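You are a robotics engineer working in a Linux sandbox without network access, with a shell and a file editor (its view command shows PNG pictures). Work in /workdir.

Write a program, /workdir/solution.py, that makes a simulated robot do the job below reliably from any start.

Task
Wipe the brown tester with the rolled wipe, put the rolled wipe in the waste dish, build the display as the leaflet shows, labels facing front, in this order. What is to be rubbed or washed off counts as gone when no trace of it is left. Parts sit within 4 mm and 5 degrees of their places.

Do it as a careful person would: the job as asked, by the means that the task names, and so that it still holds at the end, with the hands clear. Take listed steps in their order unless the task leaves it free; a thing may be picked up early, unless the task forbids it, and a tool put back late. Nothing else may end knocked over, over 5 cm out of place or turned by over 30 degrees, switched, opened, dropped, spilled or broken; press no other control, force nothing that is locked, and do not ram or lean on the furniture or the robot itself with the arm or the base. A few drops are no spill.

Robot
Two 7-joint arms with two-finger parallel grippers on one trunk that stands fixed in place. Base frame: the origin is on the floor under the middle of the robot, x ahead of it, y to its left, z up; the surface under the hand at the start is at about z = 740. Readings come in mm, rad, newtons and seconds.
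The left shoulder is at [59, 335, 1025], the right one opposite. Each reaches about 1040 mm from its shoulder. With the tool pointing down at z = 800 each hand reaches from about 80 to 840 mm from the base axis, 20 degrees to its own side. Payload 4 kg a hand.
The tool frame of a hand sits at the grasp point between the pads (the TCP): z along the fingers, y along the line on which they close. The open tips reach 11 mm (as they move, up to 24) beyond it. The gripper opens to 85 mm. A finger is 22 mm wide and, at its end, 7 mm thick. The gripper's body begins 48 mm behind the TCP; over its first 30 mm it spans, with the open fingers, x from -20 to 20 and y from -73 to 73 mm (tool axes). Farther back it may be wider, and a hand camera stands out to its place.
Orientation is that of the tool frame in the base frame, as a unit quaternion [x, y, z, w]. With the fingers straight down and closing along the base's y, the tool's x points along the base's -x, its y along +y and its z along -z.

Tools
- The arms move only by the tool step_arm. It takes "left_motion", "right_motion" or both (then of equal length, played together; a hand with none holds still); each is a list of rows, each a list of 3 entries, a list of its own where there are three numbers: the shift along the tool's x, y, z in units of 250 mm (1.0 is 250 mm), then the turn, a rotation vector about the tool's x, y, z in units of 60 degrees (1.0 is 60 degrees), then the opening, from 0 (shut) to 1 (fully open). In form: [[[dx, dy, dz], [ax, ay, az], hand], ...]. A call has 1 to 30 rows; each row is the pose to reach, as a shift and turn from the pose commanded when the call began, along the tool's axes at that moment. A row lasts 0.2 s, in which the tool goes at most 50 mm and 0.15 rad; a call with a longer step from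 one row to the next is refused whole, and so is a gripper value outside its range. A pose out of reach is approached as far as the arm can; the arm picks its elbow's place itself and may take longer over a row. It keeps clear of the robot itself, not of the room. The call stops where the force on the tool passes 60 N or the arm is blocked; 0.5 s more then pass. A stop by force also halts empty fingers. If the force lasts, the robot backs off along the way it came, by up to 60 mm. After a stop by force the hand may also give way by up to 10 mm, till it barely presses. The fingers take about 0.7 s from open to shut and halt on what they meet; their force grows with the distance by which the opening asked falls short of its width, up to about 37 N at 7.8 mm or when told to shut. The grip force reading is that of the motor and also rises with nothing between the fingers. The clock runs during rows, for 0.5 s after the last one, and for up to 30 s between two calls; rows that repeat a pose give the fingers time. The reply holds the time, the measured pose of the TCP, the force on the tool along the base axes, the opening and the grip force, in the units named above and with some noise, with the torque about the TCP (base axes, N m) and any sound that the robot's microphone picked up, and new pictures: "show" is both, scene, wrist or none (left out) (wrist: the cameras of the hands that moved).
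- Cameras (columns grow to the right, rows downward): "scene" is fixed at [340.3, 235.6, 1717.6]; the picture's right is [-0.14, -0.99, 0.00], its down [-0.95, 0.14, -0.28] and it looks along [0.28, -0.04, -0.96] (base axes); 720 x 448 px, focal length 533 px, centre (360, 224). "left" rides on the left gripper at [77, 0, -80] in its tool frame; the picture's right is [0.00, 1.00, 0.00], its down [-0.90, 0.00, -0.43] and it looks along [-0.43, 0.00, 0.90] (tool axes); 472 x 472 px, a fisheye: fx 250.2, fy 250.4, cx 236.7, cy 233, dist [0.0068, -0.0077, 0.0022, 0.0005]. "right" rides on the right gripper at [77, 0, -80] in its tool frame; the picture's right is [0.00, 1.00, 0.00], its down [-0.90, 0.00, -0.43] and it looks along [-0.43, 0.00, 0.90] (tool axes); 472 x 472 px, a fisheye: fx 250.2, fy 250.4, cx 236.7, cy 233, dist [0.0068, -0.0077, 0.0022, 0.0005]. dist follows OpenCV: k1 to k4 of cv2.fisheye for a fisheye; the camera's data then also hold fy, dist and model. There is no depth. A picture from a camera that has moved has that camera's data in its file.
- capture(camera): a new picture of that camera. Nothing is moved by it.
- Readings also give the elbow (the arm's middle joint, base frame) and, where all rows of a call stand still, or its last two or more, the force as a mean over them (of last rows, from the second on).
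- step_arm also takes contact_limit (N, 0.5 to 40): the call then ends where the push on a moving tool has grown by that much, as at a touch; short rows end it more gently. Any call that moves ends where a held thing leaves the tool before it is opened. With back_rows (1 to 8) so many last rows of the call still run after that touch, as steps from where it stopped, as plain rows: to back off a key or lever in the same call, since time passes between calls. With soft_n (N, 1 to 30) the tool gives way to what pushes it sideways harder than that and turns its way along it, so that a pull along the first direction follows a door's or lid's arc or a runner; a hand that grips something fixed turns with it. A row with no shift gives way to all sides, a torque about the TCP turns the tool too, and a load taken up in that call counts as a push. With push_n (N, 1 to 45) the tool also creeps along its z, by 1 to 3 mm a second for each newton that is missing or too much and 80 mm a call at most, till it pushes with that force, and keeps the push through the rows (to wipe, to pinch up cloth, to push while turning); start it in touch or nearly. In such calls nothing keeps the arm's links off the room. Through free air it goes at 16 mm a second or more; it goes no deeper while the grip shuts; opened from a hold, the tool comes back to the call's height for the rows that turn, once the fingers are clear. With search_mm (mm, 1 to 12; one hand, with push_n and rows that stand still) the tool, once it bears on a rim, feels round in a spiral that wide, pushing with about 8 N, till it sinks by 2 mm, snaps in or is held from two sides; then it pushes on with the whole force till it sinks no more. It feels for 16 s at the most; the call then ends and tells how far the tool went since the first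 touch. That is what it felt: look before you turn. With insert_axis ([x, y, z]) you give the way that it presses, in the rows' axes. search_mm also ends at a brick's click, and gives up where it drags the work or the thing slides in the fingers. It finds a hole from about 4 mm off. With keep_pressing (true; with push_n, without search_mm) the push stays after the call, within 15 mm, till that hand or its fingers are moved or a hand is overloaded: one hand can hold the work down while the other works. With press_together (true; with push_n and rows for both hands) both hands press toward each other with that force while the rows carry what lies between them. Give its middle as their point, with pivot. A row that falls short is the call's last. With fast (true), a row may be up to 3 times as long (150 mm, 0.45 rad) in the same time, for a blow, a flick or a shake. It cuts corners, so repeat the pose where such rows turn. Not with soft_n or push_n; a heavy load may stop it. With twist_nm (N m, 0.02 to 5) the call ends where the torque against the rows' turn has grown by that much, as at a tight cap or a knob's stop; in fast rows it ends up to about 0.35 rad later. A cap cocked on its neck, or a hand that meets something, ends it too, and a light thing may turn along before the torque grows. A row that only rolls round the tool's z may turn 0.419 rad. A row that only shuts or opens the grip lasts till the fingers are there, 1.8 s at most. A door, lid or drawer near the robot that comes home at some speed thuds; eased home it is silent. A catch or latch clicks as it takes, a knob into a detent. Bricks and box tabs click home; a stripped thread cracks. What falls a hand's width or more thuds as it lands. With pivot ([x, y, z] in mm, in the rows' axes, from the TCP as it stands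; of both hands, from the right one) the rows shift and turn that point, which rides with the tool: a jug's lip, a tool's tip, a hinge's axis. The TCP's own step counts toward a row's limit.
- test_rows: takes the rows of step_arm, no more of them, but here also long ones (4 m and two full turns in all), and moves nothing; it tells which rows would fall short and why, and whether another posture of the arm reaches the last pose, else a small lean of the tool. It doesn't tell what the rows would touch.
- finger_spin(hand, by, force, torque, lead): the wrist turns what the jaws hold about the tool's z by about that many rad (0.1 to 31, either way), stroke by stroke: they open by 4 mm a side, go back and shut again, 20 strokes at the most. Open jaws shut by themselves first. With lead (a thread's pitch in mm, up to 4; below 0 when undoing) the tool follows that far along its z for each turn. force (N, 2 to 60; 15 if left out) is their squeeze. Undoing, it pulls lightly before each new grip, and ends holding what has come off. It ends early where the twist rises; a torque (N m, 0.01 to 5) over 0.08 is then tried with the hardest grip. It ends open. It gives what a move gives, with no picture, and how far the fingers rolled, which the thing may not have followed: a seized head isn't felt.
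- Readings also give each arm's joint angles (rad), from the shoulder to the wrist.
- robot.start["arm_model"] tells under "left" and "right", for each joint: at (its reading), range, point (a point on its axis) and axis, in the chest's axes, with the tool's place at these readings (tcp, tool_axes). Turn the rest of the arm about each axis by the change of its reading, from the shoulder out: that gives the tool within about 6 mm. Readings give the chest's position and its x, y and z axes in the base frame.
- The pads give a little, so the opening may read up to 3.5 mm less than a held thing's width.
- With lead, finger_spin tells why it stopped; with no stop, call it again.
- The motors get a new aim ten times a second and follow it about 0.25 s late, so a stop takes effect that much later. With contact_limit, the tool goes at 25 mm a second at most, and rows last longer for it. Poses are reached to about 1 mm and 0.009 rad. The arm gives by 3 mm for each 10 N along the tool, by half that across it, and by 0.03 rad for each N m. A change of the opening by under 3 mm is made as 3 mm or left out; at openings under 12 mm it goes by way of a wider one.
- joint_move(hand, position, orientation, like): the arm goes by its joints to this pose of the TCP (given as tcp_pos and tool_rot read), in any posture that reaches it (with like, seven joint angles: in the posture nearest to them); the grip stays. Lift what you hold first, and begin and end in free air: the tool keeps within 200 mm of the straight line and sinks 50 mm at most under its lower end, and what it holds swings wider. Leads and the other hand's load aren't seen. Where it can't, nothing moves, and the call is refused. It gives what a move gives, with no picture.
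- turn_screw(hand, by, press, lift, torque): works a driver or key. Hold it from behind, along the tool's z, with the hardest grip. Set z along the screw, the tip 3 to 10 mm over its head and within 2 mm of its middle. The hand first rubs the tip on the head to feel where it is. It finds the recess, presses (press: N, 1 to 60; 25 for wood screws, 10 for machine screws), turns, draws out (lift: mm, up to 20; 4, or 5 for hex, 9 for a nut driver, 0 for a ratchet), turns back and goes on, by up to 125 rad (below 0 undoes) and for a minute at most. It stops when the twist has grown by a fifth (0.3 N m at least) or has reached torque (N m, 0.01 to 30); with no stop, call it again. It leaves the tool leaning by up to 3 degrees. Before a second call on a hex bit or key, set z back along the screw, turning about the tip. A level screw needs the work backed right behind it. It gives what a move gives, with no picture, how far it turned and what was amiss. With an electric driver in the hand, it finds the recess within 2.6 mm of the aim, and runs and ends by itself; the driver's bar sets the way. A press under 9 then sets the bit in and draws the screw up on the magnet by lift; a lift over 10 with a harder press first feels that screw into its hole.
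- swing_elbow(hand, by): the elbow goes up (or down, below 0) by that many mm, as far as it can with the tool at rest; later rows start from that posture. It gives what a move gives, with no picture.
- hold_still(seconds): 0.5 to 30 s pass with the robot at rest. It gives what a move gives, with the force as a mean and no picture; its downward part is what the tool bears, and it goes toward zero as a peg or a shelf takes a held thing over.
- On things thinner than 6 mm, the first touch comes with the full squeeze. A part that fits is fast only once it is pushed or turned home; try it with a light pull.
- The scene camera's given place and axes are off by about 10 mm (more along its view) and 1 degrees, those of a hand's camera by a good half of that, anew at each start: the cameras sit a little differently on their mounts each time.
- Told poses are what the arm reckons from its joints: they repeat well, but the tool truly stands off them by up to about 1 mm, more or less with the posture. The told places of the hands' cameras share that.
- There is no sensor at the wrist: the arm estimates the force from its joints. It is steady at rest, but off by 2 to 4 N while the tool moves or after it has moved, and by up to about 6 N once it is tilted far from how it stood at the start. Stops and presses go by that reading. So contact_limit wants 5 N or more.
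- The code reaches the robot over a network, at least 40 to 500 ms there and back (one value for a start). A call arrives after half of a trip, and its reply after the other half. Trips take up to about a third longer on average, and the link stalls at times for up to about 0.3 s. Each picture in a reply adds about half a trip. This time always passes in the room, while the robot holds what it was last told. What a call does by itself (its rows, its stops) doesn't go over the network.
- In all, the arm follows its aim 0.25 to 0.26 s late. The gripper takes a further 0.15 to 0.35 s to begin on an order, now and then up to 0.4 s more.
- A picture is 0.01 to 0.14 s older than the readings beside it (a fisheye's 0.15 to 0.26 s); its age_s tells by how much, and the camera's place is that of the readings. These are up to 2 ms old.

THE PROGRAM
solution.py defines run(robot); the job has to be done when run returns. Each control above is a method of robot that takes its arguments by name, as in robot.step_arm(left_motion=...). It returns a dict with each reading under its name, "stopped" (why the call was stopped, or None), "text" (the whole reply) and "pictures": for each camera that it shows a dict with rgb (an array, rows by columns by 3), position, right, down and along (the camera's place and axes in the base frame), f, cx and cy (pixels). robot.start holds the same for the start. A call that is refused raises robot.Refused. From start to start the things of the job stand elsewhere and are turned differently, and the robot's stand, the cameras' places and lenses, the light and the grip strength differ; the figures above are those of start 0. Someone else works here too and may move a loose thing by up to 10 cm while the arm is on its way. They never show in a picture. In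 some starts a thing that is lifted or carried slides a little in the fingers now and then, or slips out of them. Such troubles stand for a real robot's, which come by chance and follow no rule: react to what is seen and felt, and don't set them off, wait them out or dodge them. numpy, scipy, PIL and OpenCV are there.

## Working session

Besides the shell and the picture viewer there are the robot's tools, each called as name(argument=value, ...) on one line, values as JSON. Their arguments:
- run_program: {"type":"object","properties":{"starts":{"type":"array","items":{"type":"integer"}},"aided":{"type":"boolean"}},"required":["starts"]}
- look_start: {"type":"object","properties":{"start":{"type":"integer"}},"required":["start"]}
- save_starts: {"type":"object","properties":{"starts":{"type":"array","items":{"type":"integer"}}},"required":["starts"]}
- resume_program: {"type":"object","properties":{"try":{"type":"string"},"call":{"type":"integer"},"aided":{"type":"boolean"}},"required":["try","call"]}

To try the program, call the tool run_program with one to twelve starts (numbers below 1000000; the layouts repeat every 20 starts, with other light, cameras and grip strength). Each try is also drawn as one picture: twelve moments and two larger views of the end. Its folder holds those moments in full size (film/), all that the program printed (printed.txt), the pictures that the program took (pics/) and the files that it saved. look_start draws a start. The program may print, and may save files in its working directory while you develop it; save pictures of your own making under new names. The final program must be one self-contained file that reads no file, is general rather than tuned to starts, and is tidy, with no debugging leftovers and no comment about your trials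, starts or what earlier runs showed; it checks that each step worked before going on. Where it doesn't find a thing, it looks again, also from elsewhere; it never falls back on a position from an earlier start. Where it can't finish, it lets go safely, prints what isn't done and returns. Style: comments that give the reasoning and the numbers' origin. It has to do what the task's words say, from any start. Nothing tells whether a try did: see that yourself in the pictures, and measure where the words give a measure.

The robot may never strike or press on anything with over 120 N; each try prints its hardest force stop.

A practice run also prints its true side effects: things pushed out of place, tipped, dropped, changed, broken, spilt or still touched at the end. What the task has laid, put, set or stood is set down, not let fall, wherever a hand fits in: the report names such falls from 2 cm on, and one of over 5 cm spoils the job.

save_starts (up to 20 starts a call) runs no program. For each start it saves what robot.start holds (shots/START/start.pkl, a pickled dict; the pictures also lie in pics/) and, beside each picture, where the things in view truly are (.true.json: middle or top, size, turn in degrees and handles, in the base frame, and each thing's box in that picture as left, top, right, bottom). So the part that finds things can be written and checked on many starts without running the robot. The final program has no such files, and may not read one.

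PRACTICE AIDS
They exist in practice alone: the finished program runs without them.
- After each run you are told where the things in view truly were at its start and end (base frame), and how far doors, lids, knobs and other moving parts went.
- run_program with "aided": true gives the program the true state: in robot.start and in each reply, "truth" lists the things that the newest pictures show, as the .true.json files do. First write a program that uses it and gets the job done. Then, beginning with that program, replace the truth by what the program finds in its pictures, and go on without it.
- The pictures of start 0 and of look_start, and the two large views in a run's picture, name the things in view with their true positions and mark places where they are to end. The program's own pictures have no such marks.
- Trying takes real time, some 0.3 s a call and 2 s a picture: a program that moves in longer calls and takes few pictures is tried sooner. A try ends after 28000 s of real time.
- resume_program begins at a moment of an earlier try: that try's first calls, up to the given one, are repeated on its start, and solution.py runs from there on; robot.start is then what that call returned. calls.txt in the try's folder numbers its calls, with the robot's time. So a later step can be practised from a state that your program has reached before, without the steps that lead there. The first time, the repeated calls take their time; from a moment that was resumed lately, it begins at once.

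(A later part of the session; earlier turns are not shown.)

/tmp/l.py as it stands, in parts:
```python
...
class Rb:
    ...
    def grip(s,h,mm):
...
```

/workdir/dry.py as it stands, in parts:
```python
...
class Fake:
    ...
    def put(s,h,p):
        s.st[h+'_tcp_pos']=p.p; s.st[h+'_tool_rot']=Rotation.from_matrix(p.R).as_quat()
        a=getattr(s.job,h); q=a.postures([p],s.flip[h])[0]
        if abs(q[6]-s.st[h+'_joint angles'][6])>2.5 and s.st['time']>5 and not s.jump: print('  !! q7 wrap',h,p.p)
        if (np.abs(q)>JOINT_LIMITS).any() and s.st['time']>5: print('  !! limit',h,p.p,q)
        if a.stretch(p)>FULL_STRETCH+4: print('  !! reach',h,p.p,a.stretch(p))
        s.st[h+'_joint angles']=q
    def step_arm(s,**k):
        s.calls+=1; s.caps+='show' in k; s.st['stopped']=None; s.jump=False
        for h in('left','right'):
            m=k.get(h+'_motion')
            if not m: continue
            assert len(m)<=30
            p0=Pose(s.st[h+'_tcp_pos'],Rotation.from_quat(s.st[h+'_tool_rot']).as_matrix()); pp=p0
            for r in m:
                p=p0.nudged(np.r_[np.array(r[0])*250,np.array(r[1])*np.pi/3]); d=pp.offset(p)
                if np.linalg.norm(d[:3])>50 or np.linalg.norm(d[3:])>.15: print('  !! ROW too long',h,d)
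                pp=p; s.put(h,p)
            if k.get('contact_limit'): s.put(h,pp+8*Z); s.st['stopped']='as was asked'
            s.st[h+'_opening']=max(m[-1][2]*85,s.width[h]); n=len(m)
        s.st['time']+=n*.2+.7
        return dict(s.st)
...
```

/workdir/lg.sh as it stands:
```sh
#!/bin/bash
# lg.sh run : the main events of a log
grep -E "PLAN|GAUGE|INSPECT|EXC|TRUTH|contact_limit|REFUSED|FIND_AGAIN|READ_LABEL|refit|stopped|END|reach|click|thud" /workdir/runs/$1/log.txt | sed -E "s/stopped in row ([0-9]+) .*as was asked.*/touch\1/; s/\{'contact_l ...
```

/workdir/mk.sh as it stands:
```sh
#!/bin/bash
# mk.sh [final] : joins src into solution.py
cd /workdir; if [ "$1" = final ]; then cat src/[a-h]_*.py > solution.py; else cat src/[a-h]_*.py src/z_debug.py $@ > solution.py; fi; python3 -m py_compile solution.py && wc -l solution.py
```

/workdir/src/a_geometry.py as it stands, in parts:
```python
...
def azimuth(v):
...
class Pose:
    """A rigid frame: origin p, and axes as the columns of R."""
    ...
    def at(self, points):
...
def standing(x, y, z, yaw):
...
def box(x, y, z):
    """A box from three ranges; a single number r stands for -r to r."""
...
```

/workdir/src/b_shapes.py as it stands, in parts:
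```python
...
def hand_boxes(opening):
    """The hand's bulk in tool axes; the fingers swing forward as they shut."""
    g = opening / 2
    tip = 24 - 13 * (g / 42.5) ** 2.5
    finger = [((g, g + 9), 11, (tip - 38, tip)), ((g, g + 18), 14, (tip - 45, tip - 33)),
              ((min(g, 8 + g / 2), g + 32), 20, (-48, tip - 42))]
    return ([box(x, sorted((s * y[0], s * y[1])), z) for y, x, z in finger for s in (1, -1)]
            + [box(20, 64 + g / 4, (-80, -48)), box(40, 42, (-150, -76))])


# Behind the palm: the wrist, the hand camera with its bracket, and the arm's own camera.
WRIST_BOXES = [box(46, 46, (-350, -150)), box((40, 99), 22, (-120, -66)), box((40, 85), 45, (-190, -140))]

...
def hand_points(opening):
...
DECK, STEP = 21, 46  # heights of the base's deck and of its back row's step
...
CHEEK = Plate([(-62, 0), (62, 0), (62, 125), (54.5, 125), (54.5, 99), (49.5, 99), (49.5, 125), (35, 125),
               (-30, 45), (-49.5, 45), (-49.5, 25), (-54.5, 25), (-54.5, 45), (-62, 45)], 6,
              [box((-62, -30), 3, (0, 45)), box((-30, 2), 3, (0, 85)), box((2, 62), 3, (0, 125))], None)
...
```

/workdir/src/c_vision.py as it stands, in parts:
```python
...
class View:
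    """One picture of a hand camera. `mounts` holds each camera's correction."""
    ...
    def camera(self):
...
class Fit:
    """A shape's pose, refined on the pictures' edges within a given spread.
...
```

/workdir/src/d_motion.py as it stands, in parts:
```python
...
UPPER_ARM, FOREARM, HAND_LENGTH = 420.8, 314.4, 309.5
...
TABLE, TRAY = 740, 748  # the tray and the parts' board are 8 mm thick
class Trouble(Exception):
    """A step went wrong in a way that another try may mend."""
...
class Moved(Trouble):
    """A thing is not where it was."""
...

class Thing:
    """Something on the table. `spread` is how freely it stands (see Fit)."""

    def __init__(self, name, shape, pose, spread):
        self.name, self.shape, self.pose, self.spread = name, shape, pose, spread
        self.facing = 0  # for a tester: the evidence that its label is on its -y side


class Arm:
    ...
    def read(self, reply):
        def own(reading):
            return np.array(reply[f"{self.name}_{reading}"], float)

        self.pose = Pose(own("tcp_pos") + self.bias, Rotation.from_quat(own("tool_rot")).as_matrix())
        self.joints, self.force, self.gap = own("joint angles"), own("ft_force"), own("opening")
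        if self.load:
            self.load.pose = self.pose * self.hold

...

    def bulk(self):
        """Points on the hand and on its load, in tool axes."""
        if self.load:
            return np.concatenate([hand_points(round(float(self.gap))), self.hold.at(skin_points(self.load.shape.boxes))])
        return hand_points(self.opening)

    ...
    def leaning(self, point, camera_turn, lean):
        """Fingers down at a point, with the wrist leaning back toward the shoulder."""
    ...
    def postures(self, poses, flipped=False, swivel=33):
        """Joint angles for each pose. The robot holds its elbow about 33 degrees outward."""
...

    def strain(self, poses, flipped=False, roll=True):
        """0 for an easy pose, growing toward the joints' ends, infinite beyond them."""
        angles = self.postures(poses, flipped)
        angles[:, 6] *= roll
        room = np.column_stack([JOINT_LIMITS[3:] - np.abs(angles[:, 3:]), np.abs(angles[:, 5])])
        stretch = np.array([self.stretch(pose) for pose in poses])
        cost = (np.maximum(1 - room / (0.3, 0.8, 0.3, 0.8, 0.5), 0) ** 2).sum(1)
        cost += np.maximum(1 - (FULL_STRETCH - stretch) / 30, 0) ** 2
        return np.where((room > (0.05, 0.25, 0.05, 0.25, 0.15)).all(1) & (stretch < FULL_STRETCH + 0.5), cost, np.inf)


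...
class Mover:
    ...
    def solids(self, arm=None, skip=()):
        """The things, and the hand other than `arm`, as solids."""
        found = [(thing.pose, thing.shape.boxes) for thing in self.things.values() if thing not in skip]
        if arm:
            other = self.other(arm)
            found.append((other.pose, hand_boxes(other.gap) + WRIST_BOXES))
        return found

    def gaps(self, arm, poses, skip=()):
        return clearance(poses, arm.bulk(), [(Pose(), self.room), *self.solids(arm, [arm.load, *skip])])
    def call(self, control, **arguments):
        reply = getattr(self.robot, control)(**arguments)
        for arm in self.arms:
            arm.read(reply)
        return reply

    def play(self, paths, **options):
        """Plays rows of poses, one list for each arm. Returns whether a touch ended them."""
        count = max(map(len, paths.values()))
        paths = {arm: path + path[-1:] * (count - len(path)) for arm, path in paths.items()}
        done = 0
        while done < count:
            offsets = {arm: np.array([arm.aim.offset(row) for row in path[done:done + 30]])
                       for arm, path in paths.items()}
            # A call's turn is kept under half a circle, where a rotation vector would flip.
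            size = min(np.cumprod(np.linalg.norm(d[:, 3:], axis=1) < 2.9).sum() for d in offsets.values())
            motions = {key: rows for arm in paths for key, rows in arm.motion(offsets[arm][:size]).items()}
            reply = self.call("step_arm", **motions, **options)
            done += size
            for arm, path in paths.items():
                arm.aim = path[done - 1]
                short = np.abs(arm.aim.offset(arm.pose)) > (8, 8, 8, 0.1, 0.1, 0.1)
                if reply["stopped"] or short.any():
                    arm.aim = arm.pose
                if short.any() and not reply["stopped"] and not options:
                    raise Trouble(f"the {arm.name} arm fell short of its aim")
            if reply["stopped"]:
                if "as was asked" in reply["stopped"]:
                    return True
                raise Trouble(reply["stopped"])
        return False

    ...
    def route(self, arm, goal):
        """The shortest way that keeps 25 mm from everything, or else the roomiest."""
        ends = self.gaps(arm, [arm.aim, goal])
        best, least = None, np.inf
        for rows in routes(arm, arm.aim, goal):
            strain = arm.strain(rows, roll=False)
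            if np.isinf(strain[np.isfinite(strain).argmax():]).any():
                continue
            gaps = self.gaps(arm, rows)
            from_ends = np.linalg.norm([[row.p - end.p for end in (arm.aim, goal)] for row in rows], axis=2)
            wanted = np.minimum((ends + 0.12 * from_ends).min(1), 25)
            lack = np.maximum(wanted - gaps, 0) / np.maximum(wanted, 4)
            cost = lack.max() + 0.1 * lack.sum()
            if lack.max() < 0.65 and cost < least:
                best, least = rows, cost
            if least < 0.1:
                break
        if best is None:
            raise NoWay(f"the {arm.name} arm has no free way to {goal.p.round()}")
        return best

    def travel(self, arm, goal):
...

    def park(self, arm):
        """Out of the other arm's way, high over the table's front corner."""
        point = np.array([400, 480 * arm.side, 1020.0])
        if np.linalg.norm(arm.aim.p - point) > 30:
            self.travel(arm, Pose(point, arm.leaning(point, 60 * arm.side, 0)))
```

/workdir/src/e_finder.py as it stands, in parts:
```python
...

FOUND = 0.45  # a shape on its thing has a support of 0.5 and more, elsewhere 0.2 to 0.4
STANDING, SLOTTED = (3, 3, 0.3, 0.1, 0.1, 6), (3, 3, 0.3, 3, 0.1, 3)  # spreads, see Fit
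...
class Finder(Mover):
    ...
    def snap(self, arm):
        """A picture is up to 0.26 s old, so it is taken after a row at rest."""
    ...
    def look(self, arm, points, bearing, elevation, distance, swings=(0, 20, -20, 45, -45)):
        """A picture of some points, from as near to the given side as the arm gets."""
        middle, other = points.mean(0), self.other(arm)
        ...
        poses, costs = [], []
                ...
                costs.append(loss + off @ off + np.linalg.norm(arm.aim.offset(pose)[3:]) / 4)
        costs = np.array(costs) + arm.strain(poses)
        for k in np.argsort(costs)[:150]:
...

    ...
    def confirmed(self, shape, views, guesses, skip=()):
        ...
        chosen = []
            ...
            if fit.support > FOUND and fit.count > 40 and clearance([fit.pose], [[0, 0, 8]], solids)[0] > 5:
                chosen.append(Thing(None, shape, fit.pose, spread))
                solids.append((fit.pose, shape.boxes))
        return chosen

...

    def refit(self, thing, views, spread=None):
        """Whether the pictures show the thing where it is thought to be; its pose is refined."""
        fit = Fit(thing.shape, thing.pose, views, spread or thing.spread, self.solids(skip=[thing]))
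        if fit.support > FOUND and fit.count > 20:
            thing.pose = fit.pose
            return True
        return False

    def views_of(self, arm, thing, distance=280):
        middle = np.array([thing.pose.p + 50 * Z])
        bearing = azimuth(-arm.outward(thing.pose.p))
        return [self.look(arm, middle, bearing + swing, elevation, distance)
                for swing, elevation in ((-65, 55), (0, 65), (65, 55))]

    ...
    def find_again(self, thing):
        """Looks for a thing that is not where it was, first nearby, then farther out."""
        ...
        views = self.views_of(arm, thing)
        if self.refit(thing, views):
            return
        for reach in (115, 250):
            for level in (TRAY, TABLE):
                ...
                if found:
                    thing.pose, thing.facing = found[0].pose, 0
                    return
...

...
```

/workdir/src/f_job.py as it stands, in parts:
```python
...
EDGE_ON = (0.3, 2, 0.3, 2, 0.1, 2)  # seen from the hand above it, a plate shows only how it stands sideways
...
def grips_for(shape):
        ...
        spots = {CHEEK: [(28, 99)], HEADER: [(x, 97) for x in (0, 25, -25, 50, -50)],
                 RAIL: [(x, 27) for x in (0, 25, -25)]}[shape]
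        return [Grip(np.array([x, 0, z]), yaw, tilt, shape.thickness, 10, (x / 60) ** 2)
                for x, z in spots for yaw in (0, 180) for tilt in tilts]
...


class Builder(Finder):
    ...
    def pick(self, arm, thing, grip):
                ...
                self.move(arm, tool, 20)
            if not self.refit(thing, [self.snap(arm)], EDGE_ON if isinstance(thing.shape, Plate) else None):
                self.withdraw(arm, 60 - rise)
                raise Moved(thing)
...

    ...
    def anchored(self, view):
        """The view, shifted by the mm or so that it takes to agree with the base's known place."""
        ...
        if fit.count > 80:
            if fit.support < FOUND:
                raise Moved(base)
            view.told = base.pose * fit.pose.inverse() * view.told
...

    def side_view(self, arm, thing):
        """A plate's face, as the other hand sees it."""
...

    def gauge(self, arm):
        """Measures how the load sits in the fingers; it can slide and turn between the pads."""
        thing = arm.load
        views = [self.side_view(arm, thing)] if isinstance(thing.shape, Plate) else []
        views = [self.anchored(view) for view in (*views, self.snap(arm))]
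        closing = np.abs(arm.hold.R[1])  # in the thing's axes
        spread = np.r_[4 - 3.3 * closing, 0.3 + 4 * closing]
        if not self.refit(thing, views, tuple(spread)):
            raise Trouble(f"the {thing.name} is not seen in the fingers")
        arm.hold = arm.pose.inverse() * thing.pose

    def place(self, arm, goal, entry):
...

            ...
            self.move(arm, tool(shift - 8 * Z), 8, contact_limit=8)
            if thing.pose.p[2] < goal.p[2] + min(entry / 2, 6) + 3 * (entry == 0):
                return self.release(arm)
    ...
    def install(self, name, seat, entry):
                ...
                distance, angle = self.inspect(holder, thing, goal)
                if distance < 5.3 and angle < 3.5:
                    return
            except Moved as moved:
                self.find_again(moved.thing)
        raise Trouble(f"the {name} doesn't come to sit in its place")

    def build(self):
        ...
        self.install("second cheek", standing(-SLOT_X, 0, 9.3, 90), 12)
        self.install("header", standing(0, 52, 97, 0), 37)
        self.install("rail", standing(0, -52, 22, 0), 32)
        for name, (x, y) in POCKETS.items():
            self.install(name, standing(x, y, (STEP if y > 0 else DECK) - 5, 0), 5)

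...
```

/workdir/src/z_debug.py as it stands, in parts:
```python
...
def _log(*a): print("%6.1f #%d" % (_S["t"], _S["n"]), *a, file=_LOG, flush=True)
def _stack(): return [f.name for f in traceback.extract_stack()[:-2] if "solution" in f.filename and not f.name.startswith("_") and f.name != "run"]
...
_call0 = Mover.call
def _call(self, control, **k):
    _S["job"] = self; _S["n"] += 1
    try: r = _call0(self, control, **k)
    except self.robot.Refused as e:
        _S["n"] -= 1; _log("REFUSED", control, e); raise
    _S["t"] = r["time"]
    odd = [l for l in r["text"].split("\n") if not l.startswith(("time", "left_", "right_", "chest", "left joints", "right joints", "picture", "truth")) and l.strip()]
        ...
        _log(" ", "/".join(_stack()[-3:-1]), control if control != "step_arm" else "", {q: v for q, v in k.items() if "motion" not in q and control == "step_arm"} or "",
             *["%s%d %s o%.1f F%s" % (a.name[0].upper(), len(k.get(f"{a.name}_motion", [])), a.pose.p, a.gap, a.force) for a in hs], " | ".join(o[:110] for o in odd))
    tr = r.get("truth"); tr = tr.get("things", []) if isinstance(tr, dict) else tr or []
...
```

View /workdir/v/a.png

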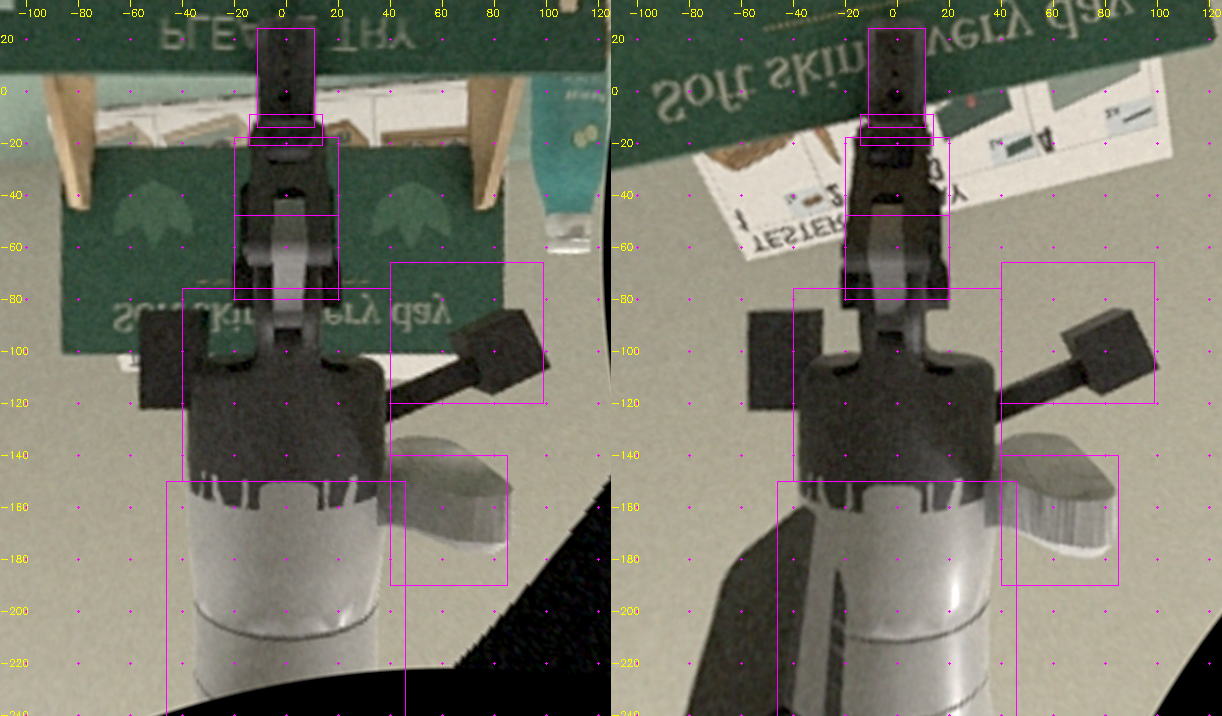

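```bash
cd /workdir; python3 - <<'E'
s=open('src/b_shapes.py').read()
s=s.replace('''    finger = [((g, g + 9), 11, (tip - 38, tip)), ((g, g + 18), 14, (tip - 45, tip - 33)),
              ((min(g, 8 + g / 2), g + 32), 20, (-48, tip - 42))]''','''    finger = [((g, g + 9), 11, (tip - 12, tip)), ((g, g + 15), 11, (tip - 38, tip - 12)),
              ((g, g + 18), 14, (tip - 45, tip - 33)), ((min(g, 8 + g / 2), g + 32), 20, (-48, tip - 42))]''')
s=s.replace("[box(20, 64 + g / 4, (-80, -48)), box(40, 42, (-150, -76))])","[box(20, 64 + g / 4, (-100, -48)), box(40, 42, (-150, -98))])")
s=s.replace('''# Behind the palm: the wrist, the hand camera with its bracket, and the arm's own camera.
WRIST_BOXES = [box(46, 46, (-350, -150)), box((40, 99), 22, (-120, -66)), box((40, 85), 45, (-190, -140))]''','''# Behind the palm: the wrist, the hand camera, the plug opposite to it, and the arm's own camera.
WRIST_BOXES = [box(46, 46, (-350, -150)), box((40, 101), 20, (-130, -79)), box((-58, -28), 20, (-123, -83)),
               box((40, 86), 45, (-182, -132))]''')
open('src/b_shapes.py','w').write(s)

s=open('src/d_motion.py').read()
s=s.replace('''class Thing:''','''class Dropped(Moved):
    """A thing has slipped out of the fingers."""


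class Thing:''')
s=s.replace('''        self.facing = 0  # for a tester: the evidence that its label is on its -y side
''','''        self.views = []  # the pictures that show it where it now is
        self.least_support = 0.32  # one close picture gives 0.4 to 0.8 on the thing, under 0.3 beside it
        self.facing = 0  # for a tester: the evidence that its label is on its -y side
''')
s=s.replace('''        self.joints, self.force, self.gap = own("joint angles"), own("ft_force"), own("opening")
''','''        self.joints, self.elbow, self.gap = own("joint angles"), own("elbow"), float(own("opening"))
        self.force = own("ft_force")
''')
s=s.replace('''    def bulk(self):''','''    def solids(self):
        """The hand with the wrist, and the forearm."""
        forearm = self.pose.at((0, 0, -HAND_LENGTH)) - self.elbow
        along = Rotation.align_vectors([forearm], [Z])[0].as_matrix()
        return [(self.pose, hand_boxes(self.gap) + WRIST_BOXES), (Pose(self.elbow, along), [box(55, 55, (-50, 360))])]

    def bulk(self):''')
s=s.replace("hand_points(round(float(self.gap)))","hand_points(round(self.gap))")
s=s.replace('''        if arm:
            other = self.other(arm)
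            found.append((other.pose, hand_boxes(other.gap) + WRIST_BOXES))
        return found
''','''        return found + self.other(arm).solids() if arm else found
''').replace("The things, and the hand other than","The things, and the arm other than")
s=s.replace('''            arm.read(reply)
        return reply
''','''            arm.read(reply)
        for arm in self.arms:
            if arm.load and arm.gap < arm.grip.width / 2:
                thing, arm.load = arm.load, None
                for each in self.arms:
                    each.aim = each.pose
                raise Dropped(thing)
        return reply
''')
s=s.replace('''                raise Trouble(reply["stopped"])
''','''                if "left the tool" in reply["stopped"]:
                    self.call("hold_still", seconds=1.5)  # the fingers shut, which tells who lost the thing
                raise Trouble(reply["stopped"])
''')
a=s.index('    def park(')
s=s[:a]+'''    def repose(self, arm, pose, flipped=False):
        """Goes to a pose by the joints, ending in the usual posture or with the wrist flipped."""
        self.call("joint_move", hand=arm.name, position=(pose.p - arm.bias).tolist(),
                  orientation=Rotation.from_matrix(pose.R).as_quat().tolist(),
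                  like=arm.postures([pose], flipped)[0].tolist())
        arm.aim = pose

    def park(self, arm):
        """Out of the other arm's way, high over the table's front corner."""
        point = np.array([450, 520 * arm.side, 1010.0])
        pose = Pose(point, arm.leaning(point, 60 * arm.side, 0))
        if np.linalg.norm(arm.aim.p - point) > 30:
            self.travel(arm, pose)
            # Near the shoulder the first and third joints can wind up against each other.
            if np.abs(arm.joints - arm.postures([pose])[0]).max() > 1.2:
                with contextlib.suppress(self.robot.Refused):
                    self.repose(arm, pose)
'''
open('src/d_motion.py','w').write(s)

s=open('src/e_finder.py').read()
s=s.replace("FOUND = 0.45  # a shape on its thing has a support of 0.5 and more, elsewhere 0.2 to 0.4","FOUND = 0.42  # over several pictures a shape has a support of 0.5 and more on its thing, 0.2 to 0.4 elsewhere")
s=s.replace('''        other = self.other(arm)
        hands = [(arm.pose, hand_boxes(arm.gap)), (other.pose, hand_boxes(other.gap) + WRIST_BOXES)]
        view = View(arm.name, picture, hands, self.mounts)
''','''        view = View(arm.name, picture, [(arm.pose, hand_boxes(arm.gap)), *self.other(arm).solids()], self.mounts)
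''')
s=s.replace('''                chosen.append(Thing(None, shape, fit.pose, spread))
''','''                chosen.append(Thing(None, shape, fit.pose, spread))
                chosen[-1].views = list(views)
''')
a=s.index('    def refit('); b=s.index('    def views_of(')
s=s[:a]+'''    def refit(self, thing, views, spread=None):
        """Whether new pictures show the thing about where it is thought to be; its pose is refined."""
        spread, solids = spread or thing.spread, self.solids(skip=[thing])
        fit = Fit(thing.shape, thing.pose, views, spread, solids)
        if fit.support < thing.least_support or fit.count < 20:
            return False
        if thing.views and np.linalg.norm(fit.pose.p - thing.pose.p) < 4:
            views = thing.views[-9:] + views
            fit = Fit(thing.shape, thing.pose, views, spread, solids, (2, 1.5, 1, 1))
        thing.pose, thing.views = fit.pose, views
        return True

'''+s[b:]
s=s.replace('''        if self.refit(thing, views):
            return
        for reach''','''        if Fit(thing.shape, thing.pose, views, thing.spread, self.solids(skip=[thing])).support > FOUND:
            self.refit(thing, views)
            thing.least_support *= 0.8  # a false alarm: in this light its edges are faint
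            return
        for reach''')
s=s.replace("thing.pose, thing.facing = found[0].pose, 0","thing.pose, thing.views, thing.facing = found[0].pose, views, 0")
open('src/e_finder.py','w').write(s)

s=open('src/f_job.py').read()
s=s.replace("RAIL: [(x, 27) for x in (0, 25, -25)]}","RAIL: [(x, 31) for x in (0, 25, -25)]}")
s=s.replace("shape.thickness, 10, (x / 60) ** 2)","shape.thickness, 9.5, (x / 60) ** 2)")
s=s.replace('''            if not self.refit(thing, [self.snap(arm)], EDGE_ON if isinstance(thing.shape, Plate) else None):
''','''            if isinstance(thing.shape, Plate):
                thing.views = []
            if not self.refit(thing, [self.snap(arm)], EDGE_ON if isinstance(thing.shape, Plate) else None):
''')
a=s.index('    def side_view('); b=s.index('    def gauge(')
s=s[:a]+'''    def refit_from_two_sides(self, arm, thing, spread):
        """Refits a thing at the display on a picture of each hand.

        The other hand sees a plate's face, or a tester from the front and its own side.
        """
        other = self.other(arm)
        if isinstance(thing.shape, Oval):
            side = self.look(other, thing.pose.at(thing.shape.skin[::6, ::12].reshape(-1, 3)), 180 - 45 * other.side, 30, 270)
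        else:
            normal = thing.pose.R[:, 1] * -np.sign(thing.pose.R[:, 1] @ (1, -other.side, 0))
            swing, elevation = (20 * other.side, 35) if thing.shape is CHEEK else (0, 22)
            side = self.look(other, thing.pose.at(thing.shape.edges[0]), azimuth(normal) + swing, elevation, 260)
        thing.views = []
        return self.refit(thing, [self.anchored(side), self.anchored(self.snap(arm))], spread)

'''+s[b:]
s=s.replace('''        views = [self.side_view(arm, thing)] if isinstance(thing.shape, Plate) else []
        views = [self.anchored(view) for view in (*views, self.snap(arm))]
        closing = np.abs(arm.hold.R[1])  # in the thing's axes
        spread = np.r_[4 - 3.3 * closing, 0.3 + 4 * closing]
        if not self.refit(thing, views, tuple(spread)):
''','''        closing = np.abs(arm.hold.R[1])  # in the thing's axes
        spread = np.r_[4 - 3.3 * closing, 0.3 + 4 * closing] + (0, 0, 0, 0, 0, 0.7 * isinstance(thing.shape, Oval))
        if not self.refit_from_two_sides(arm, thing, tuple(spread)):
''')
s=s.replace('''        views = [self.side_view(arm, thing)] if isinstance(thing.shape, Plate) else []
        views = [self.anchored(view) for view in (*views, self.snap(arm))]
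        if not self.refit(thing, views, (3, 3, 3, 3, 3, 3)):
''','''        if not self.refit_from_two_sides(arm, thing, (3, 3, 3, 3, 3, 3)):
''')
s=s.replace("if fit.support < FOUND:\n                raise Moved(base)","if fit.support < base.least_support:\n                raise Moved(base)")
s=s.replace('standing(0, 52, 97, 0), 37','standing(0, 52, 98.5, 0), 36').replace('standing(0, -52, 22, 0), 32','standing(0, -52, 26, 0), 28')
s=s.replace("(STEP if y > 0 else DECK) - 5, 0), 5)","(STEP if y > 0 else DECK) - 7, 0), 7)")
s=s.replace("if thing.pose.p[2] < goal.p[2] + min(entry / 2, 6) + 3 * (entry == 0):","if thing.pose.p[2] < goal.p[2] + 3.5:")
s=s.replace("if distance < 5.3 and angle < 3.5:","if distance < 3.8 and angle < 4:")
s=s.replace('''            except Moved as moved:
                self.find_again(moved.thing)
''','''            except Dropped as dropped:
                self.call("hold_still", seconds=2)
                dropped.thing.pose = standing(*dropped.thing.pose.p[:2], TRAY, dropped.thing.pose.yaw)
                self.find_again(dropped.thing)
            except Moved as moved:
                self.find_again(moved.thing)
''')
open('src/f_job.py','w').write(s)

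s=open('src/z_debug.py').read()
s=s.replace('''"%s%d %s o%.1f F%s" % (a.name[0].upper(), len(k.get(f"{a.name}_motion", [])), a.pose.p, a.gap, a.force)''','''"%s%d %s o%.1f F%s q%s" % (a.name[0].upper(), len(k.get(f"{a.name}_motion", [])), a.pose.p, a.gap, a.force, a.joints)''')
s=s.replace('o[:110] for o in odd','o[:260] for o in odd')
s=s.replace('''    try: r = _call0(self, control, **k)
''','''    try: r = _call0(self, control, **k)
    except Dropped as e:
        _log("DROPPED", e.thing.name, "/".join(_stack()[-4:]), [a.pose.p for a in self.arms]); raise
''')
open('src/z_debug.py','w').write(s)
s=open('lg.sh').read().replace("s/ +/ /g;","s/ q\\[[^]]*\\]//; s/ +/ /g;").replace("PLAN|","PLAN|DROPPED|joint_move|")
open('lg.sh','w').write(s)
s=open('dry.py').read()
s=s.replace("s.st[h+'_joint angles']=q\n","s.st[h+'_joint angles']=q; R3=Rotation.from_euler('ZYZ',q[:3]*((-1,1,1) if h=='left' else (1,1,-1))).as_matrix(); s.st[h+'_elbow']=a.shoulder+UPPER_ARM*R3[:,2]\n")
s=s.replace("s.st[h+'_opening']=max(m[-1][2]*85,s.width[h])","s.st[h+'_opening']=max(m[-1][2]*85,s.width[h])")
open('dry.py','w').write(s)
E
./mk.sh; python3 dry.py $(seq 0 19) | sed -E 's/first.*second:[^ ]* //'
```

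```text
1270 solution.py
  !! q7 wrap right [ 486.08   -0.51 1045.08]
0 header:L12/0.8 rail:L0/1.8 pink:R0>stage/0.0 pink:L12/0.1 teal:L24/1.2 orange:L24/0.6 brown:L12/0.1 grey:R12/0.2 | t 587 calls 256 pics 77 cpu 11
1 header:L0/0.0 rail:L0/1.8 pink:L36/1.7 teal:R12>stage/0.1 teal:L12/0.2 orange:R24/0.6 brown:L0/0.1 grey:R12/0.2 | t 606 calls 261 pics 77 cpu 9
  !! limit left [ 463.62   35.38 1030.12] [-0.61  0.44 -1.53  2.09  1.09  0.47  3.1 ]
  !! q7 wrap left [ 463.62   35.38 1052.53]
  !! limit left [ 463.62   35.38 1052.53] [-0.67  0.43 -1.61  2.04  0.96  0.51 -3.06]
2 header:L12/0.2 rail:L0/1.8 pink:R12/0.2 teal:R12/0.2 orange:R12/0.2 brown:R0/0.0 grey:R12/0.2 | t 554 calls 237 pics 71 cpu 6
  !! limit left [ 463.62   35.38 1030.12] [-0.61  0.44 -1.53  2.09  1.09  0.47  3.1 ]
  !! q7 wrap left [ 463.62   35.38 1052.53]
  !! limit left [ 463.62   35.38 1052.53] [-0.67  0.43 -1.61  2.04  0.96  0.51 -3.06]
3 header:L12/0.2 rail:L0/1.8 pink:R12/0.2 teal:R12/1.0 orange:R12/0.2 brown:R0/0.0 grey:R12/0.2 | t 556 calls 237 pics 71 cpu 8
  !! limit left [ 463.62   35.38 1030.12] [-0.61  0.44 -1.53  2.09  1.09  0.47  3.1 ]
  !! q7 wrap left [ 463.62   35.38 1052.53]
  !! limit left [ 463.62   35.38 1052.53] [-0.67  0.43 -1.61  2.04  0.96  0.51 -3.06]
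4 header:L12/0.2 rail:L0/1.8 pink:R12/0.2 teal:R12/0.2 orange:R12/0.2 brown:R12/0.1 grey:R12/0.2 | t 556 calls 238 pics 71 cpu 8
5 header:L0/0.0 rail:L0/1.8 pink:L36/2.2 teal:L24/0.6 orange:L24/1.1 brown:L12/0.1 grey:R12/0.5 | t 556 calls 240 pics 71 cpu 9
  !! limit left [ 463.62   35.38 1030.12] [-0.61  0.44 -1.53  2.09  1.09  0.47  3.1 ]
  !! q7 wrap left [ 463.62   35.38 1052.53]
  !! limit left [ 463.62   35.38 1052.53] [-0.67  0.43 -1.61  2.04  0.96  0.51 -3.06]
6 header:L12/0.2 rail:L0/1.8 pink:R12/0.2 teal:R12/0.2 orange:R12/0.2 brown:R0/0.0 grey:R12/0.2 | t 550 calls 235 pics 71 cpu 9
  !! limit left [ 463.62   35.38 1030.12] [-0.61  0.44 -1.53  2.09  1.09  0.47  3.1 ]
  !! q7 wrap left [ 463.62   35.38 1052.53]
  !! limit left [ 463.62   35.38 1052.53] [-0.67  0.43 -1.61  2.04  0.96  0.51 -3.06]
7 header:L12/0.2 rail:L0/1.8 pink:R12/0.2 teal:R0/1.8 orange:R12/0.2 brown:R0/0.0 grey:R12/0.2 | t 557 calls 236 pics 71 cpu 7
  !! limit left [ 463.62   35.38 1030.12] [-0.61  0.44 -1.53  2.09  1.09  0.47  3.1 ]
  !! q7 wrap left [ 463.62   35.38 1052.53]
  !! limit left [ 463.62   35.38 1052.53] [-0.67  0.43 -1.61  2.04  0.96  0.51 -3.06]
8 header:L12/0.2 rail:L0/1.8 pink:R12/0.9 teal:R0/1.9 orange:R12/0.2 brown:R0/0.0 grey:R12/0.2 | t 539 calls 233 pics 71 cpu 6
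  !! limit left [ 428.02  122.73 1077.57] [-1.12  0.41 -2.16  2.16  1.07  0.8   3.12]
  !! q7 wrap left [ 418.02  122.73 1099.44]
  !! limit left [ 418.02  122.73 1099.44] [-1.2   0.42 -2.27  2.12  0.99  0.86 -3.11]
  !! limit left [ 408.02  122.73 1121.31] [-1.25  0.43 -2.37  2.08  0.93  0.93 -3.06]
  !! q7 wrap right [ 533.16   47.77 1120.65]
  !! q7 wrap right [ 581.02  -43.04 1029.12]
  !! limit right [ 581.02  -43.04 1029.12] [-0.49  0.57 -1.1   1.86  0.17  0.22  3.06]
9 header:L0/0.0 rail:L0/1.8 pink:R24/1.0 teal:R24/0.6 orange:R12/0.2 brown:L12/0.1 grey:R12/0.2 | t 508 calls 225 pics 71 cpu 6
  !! q7 wrap right [ 533.16   47.77 1120.65]
10 header:L0/0.2 rail:L0/1.8 pink:R24/1.0 teal:R12>stage/0.4 teal:L12/0.2 orange:R12/0.2 brown:L12/0.1 grey:R0/0.1 | t 570 calls 248 pics 77 cpu 8
  !! q7 wrap left [ 463.62   85.38 1011.32]
  !! limit left [ 463.62   85.38 1011.32] [-0.81  0.44 -1.57  2.18  1.07  0.36 -3.07]
11 header:L12/0.2 rail:L0/1.8 pink:R24/0.5 teal:R12/0.2 orange:R12/0.2 brown:R12/0.1 grey:R12/0.2 | t 561 calls 238 pics 71 cpu 7
  !! limit right [ 492.21 -112.65 1083.12] [-1.01  0.41 -1.9   2.22  1.53  0.58  3.06]
  !! q7 wrap right [ 500.04 -136.26 1083.12]
  !! limit right [ 547.28 -187.73  999.74] [-0.86  0.49 -1.33  2.02  0.69  0.41  3.1 ]
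  !! q7 wrap right [ 545.68 -197.19  999.74]
  !! limit left [ 407.62   85.38 1020.84] [-1.01  0.42 -1.89  2.29  1.1   0.42  3.06]
  !! q7 wrap left [ 393.62   85.38 1040.93]
  !! limit left [ 393.62   85.38 1040.93] [-1.13  0.42 -2.06  2.27  0.96  0.48 -3.13]
12 header:L12/0.1 rail:L0/1.8 pink:R12>stage/0.1 pink:L12/0.1 teal:R12/0.2 orange:R12/0.2 brown:R12/0.1 grey:R12/0.2 | t 595 calls 258 pics 77 cpu 10
13 header:L0/0.0 rail:L0/1.8 pink:R12>stage/0.1 pink:L12/0.1 teal:L24/0.7 orange:R24/0.6 brown:L12/0.1 grey:R12/0.2 | t 586 calls 260 pics 77 cpu 10
  !! limit left [ 403.62   35.38 1071.  ] [-0.87  0.4  -1.95  2.12  0.96  0.61  3.09]
  !! q7 wrap left [ 393.62   35.38 1092.75]
  !! limit left [ 393.62   35.38 1092.75] [-0.95  0.4  -2.07  2.08  0.88  0.67 -3.14]
14 header:L12/0.2 rail:L0/1.8 pink:R0>stage/0.0 pink:L12/0.1 teal:R12/0.2 orange:R12/0.2 brown:R0/0.0 grey:R12/0.2 | t 584 calls 254 pics 77 cpu 8
15 header:L0/0.0 rail:L0/1.8 pink:L36/1.4 teal:R12>stage/0.2 teal:L12/0.2 orange:R24/0.6 brown:L0/0.1 grey:R12/0.2 | t 571 calls 254 pics 77 cpu 9
  !! limit left [ 428.02  122.73 1077.57] [-1.12  0.41 -2.16  2.16  1.07  0.8   3.12]
  !! q7 wrap left [ 418.02  122.73 1099.44]
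  !! limit left [ 418.02  122.73 1099.44] [-1.2   0.42 -2.27  2.12  0.99  0.86 -3.11]
  !! limit left [ 408.02  122.73 1121.31] [-1.25  0.43 -2.37  2.08  0.93  0.93 -3.06]
  !! q7 wrap right [ 533.16   47.77 1120.65]
16 header:L0/0.0 rail:L0/1.8 pink:R24/1.1 teal:R24/0.6 orange:R12/0.2 brown:L12/0.1 grey:R12/0.2 | t 515 calls 226 pics 71 cpu 8
  !! limit left [ 463.62   35.38 1030.12] [-0.61  0.44 -1.53  2.09  1.09  0.47  3.1 ]
  !! q7 wrap left [ 463.62   35.38 1052.53]
  !! limit left [ 463.62   35.38 1052.53] [-0.67  0.43 -1.61  2.04  0.96  0.51 -3.06]
17 header:L12/0.2 rail:L0/1.8 pink:R12/0.2 teal:R12/0.2 orange:R12/0.2 brown:R0/0.0 grey:R12/0.2 | t 544 calls 234 pics 71 cpu 8
  !! limit left [ 463.62   35.38 1030.12] [-0.61  0.44 -1.53  2.09  1.09  0.47  3.1 ]
  !! q7 wrap left [ 463.62   35.38 1052.53]
  !! limit left [ 463.62   35.38 1052.53] [-0.67  0.43 -1.61  2.04  0.96  0.51 -3.06]
18 header:L12/0.2 rail:L0/1.8 pink:R12/0.2 teal:R12/0.2 orange:R12/0.2 brown:R0/0.0 grey:R12/0.2 | t 550 calls 236 pics 71 cpu 9
  !! limit left [ 463.62   35.38 1030.12] [-0.61  0.44 -1.53  2.09  1.09  0.47  3.1 ]
  !! q7 wrap left [ 463.62   35.38 1052.53]
  !! limit left [ 463.62   35.38 1052.53] [-0.67  0.43 -1.61  2.04  0.96  0.51 -3.06]
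19 header:L12/0.2 rail:L0/1.8 pink:R12/0.2 teal:R0/2.6 orange:R12/0.2 brown:R0/0.0 grey:R12/0.2 | t 541 calls 235 pics 71 cpu 8
```

```bash
cd /workdir; python3 - <<'E'
s=open('src/d_motion.py').read()
s=s.replace('''    def strain(self, poses, flipped=False, roll=True):
        """0 for an easy pose, growing toward the joints' ends, infinite beyond them."""
        angles = self.postures(poses, flipped)
        angles[:, 6] *= roll
''','''    def strain(self, poses, flipped=False, onward=False):
        """0 for an easy pose, growing toward the joints' ends, infinite beyond them.

        With `onward` the poses are a way that starts from the joints as they stand.
        """
        angles = self.postures(poses, flipped)
        if onward:
            angles = np.unwrap(np.vstack([self.joints, angles]), axis=0)[1:]
''')
s=s.replace("room / (0.3, 0.8, 0.3, 0.8, 0.5)","room / (0.4, 0.8, 0.3, 0.9, 0.7)")
s=s.replace("(room > (0.05, 0.25, 0.05, 0.25, 0.15))","(room > (0.05, 0.2, 0.05, 0.2, 0.15))")
s=s.replace("arm.strain(rows, roll=False)","arm.strain(rows, onward=True)")
s=s.replace('''            if np.isinf(strain[np.isfinite(strain).argmax():]).any():
                continue
''','''            strain = strain[np.isfinite(strain).argmax():]
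            if np.isinf(strain).any():
                continue
''')
s=s.replace("cost = lack.max() + 0.1 * lack.sum()","cost = lack.max() + 0.1 * lack.sum() + 0.25 * (strain.max() - strain[[0, -1]].max())")
open('src/d_motion.py','w').write(s)
s=open('src/e_finder.py').read()
s=s.replace("costs = np.array(costs) + arm.strain(poses)","costs = np.array(costs) + 5 * arm.strain(poses)")
open('src/e_finder.py','w').write(s)
E
./mk.sh; python3 dry.py $(seq 0 19) | sed -E 's/first.*rail:[^ ]* //' | cut -c1-150
```

```text
1275 solution.py
0 pink:R0>stage/0.0 pink:L12/0.1 teal:L24/1.2 orange:L24/0.6 brown:L12/0.1 grey:R12/0.2 | t 595 calls 259 pics 77 cpu 9
1 pink:L36/1.7 teal:R12>stage/0.1 teal:L12/0.2 orange:R24/0.6 brown:L12/0.1 grey:R12/0.2 | t 578 calls 255 pics 77 cpu 9
2 pink:R12/0.2 teal:R12/0.2 orange:R12/0.2 brown:R0/0.1 grey:R12/0.2 | t 541 calls 234 pics 71 cpu 8
3 pink:R12/0.2 teal:R12/1.0 orange:R12/0.2 brown:R0/0.0 grey:R12/0.2 | t 545 calls 234 pics 71 cpu 8
4 pink:R12/0.2 teal:R12/0.2 orange:R12/0.2 brown:R12/0.1 grey:R12/0.2 | t 550 calls 237 pics 71 cpu 7
5 pink:L36/2.2 teal:L24/0.6 orange:L24/1.1 brown:L12/0.1 grey:R12/0.5 | t 516 calls 233 pics 71 cpu 7
6 pink:R12/0.2 teal:R12/0.2 orange:R12/0.2 brown:R0/0.0 grey:R12/0.2 | t 537 calls 232 pics 71 cpu 8
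7 pink:R12/0.2 teal:R0/1.8 orange:R12/0.2 brown:R0/0.1 grey:R12/0.2 | t 543 calls 233 pics 71 cpu 7
8 pink:R12/0.9 teal:R0/1.9 orange:R12/0.2 brown:R0/0.0 grey:R12/0.2 | t 523 calls 229 pics 71 cpu 7
9 pink:R24/1.0 teal:R24/0.6 orange:R12/0.2 brown:L12/0.1 grey:R12/0.2 | t 507 calls 226 pics 71 cpu 8
10 pink:R24/1.0 teal:R12>stage/0.4 teal:L12/0.2 orange:R12/0.2 brown:L12/0.1 grey:R0/0.1 | t 554 calls 247 pics 77 cpu 12
11 pink:R24/0.5 teal:R12/0.2 orange:R12/0.2 brown:R12/0.1 grey:R12/0.2 | t 553 calls 236 pics 71 cpu 9
12 pink:R12>stage/0.1 pink:L12/0.1 teal:R12/0.2 orange:R12/0.2 brown:R12/0.1 grey:R12/0.2 | t 588 calls 255 pics 77 cpu 10
13 pink:R12>stage/0.1 pink:L12/0.1 teal:L24/0.7 orange:R24/0.6 brown:L12/0.1 grey:R12/0.2 | t 594 calls 259 pics 77 cpu 9
14 pink:R0>stage/0.0 pink:L12/0.1 teal:R12/0.2 orange:R12/0.2 brown:R0/0.0 grey:R12/0.2 | t 570 calls 250 pics 77 cpu 11
15 pink:L36/1.4 teal:R12>stage/0.2 teal:L12/0.2 orange:R24/0.6 brown:L12/0.1 grey:R12/0.2 | t 574 calls 253 pics 77 cpu 9
16 pink:R24/1.1 teal:R24/0.6 orange:R12/0.2 brown:L12/0.1 grey:R12/0.2 | t 530 calls 230 pics 71 cpu 6
17 pink:R12/0.2 teal:R12/0.2 orange:R12/0.2 brown:R0/0.1 grey:R12/0.2 | t 528 calls 231 pics 71 cpu 7
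18 pink:R12/0.2 teal:R12/0.2 orange:R12/0.2 brown:R0/0.0 grey:R12/0.2 | t 540 calls 233 pics 71 cpu 7
19 pink:R12/0.2 teal:R0/2.6 orange:R12/0.2 brown:R0/0.1 grey:R12/0.2 | t 522 calls 231 pics 71 cpu 7
```

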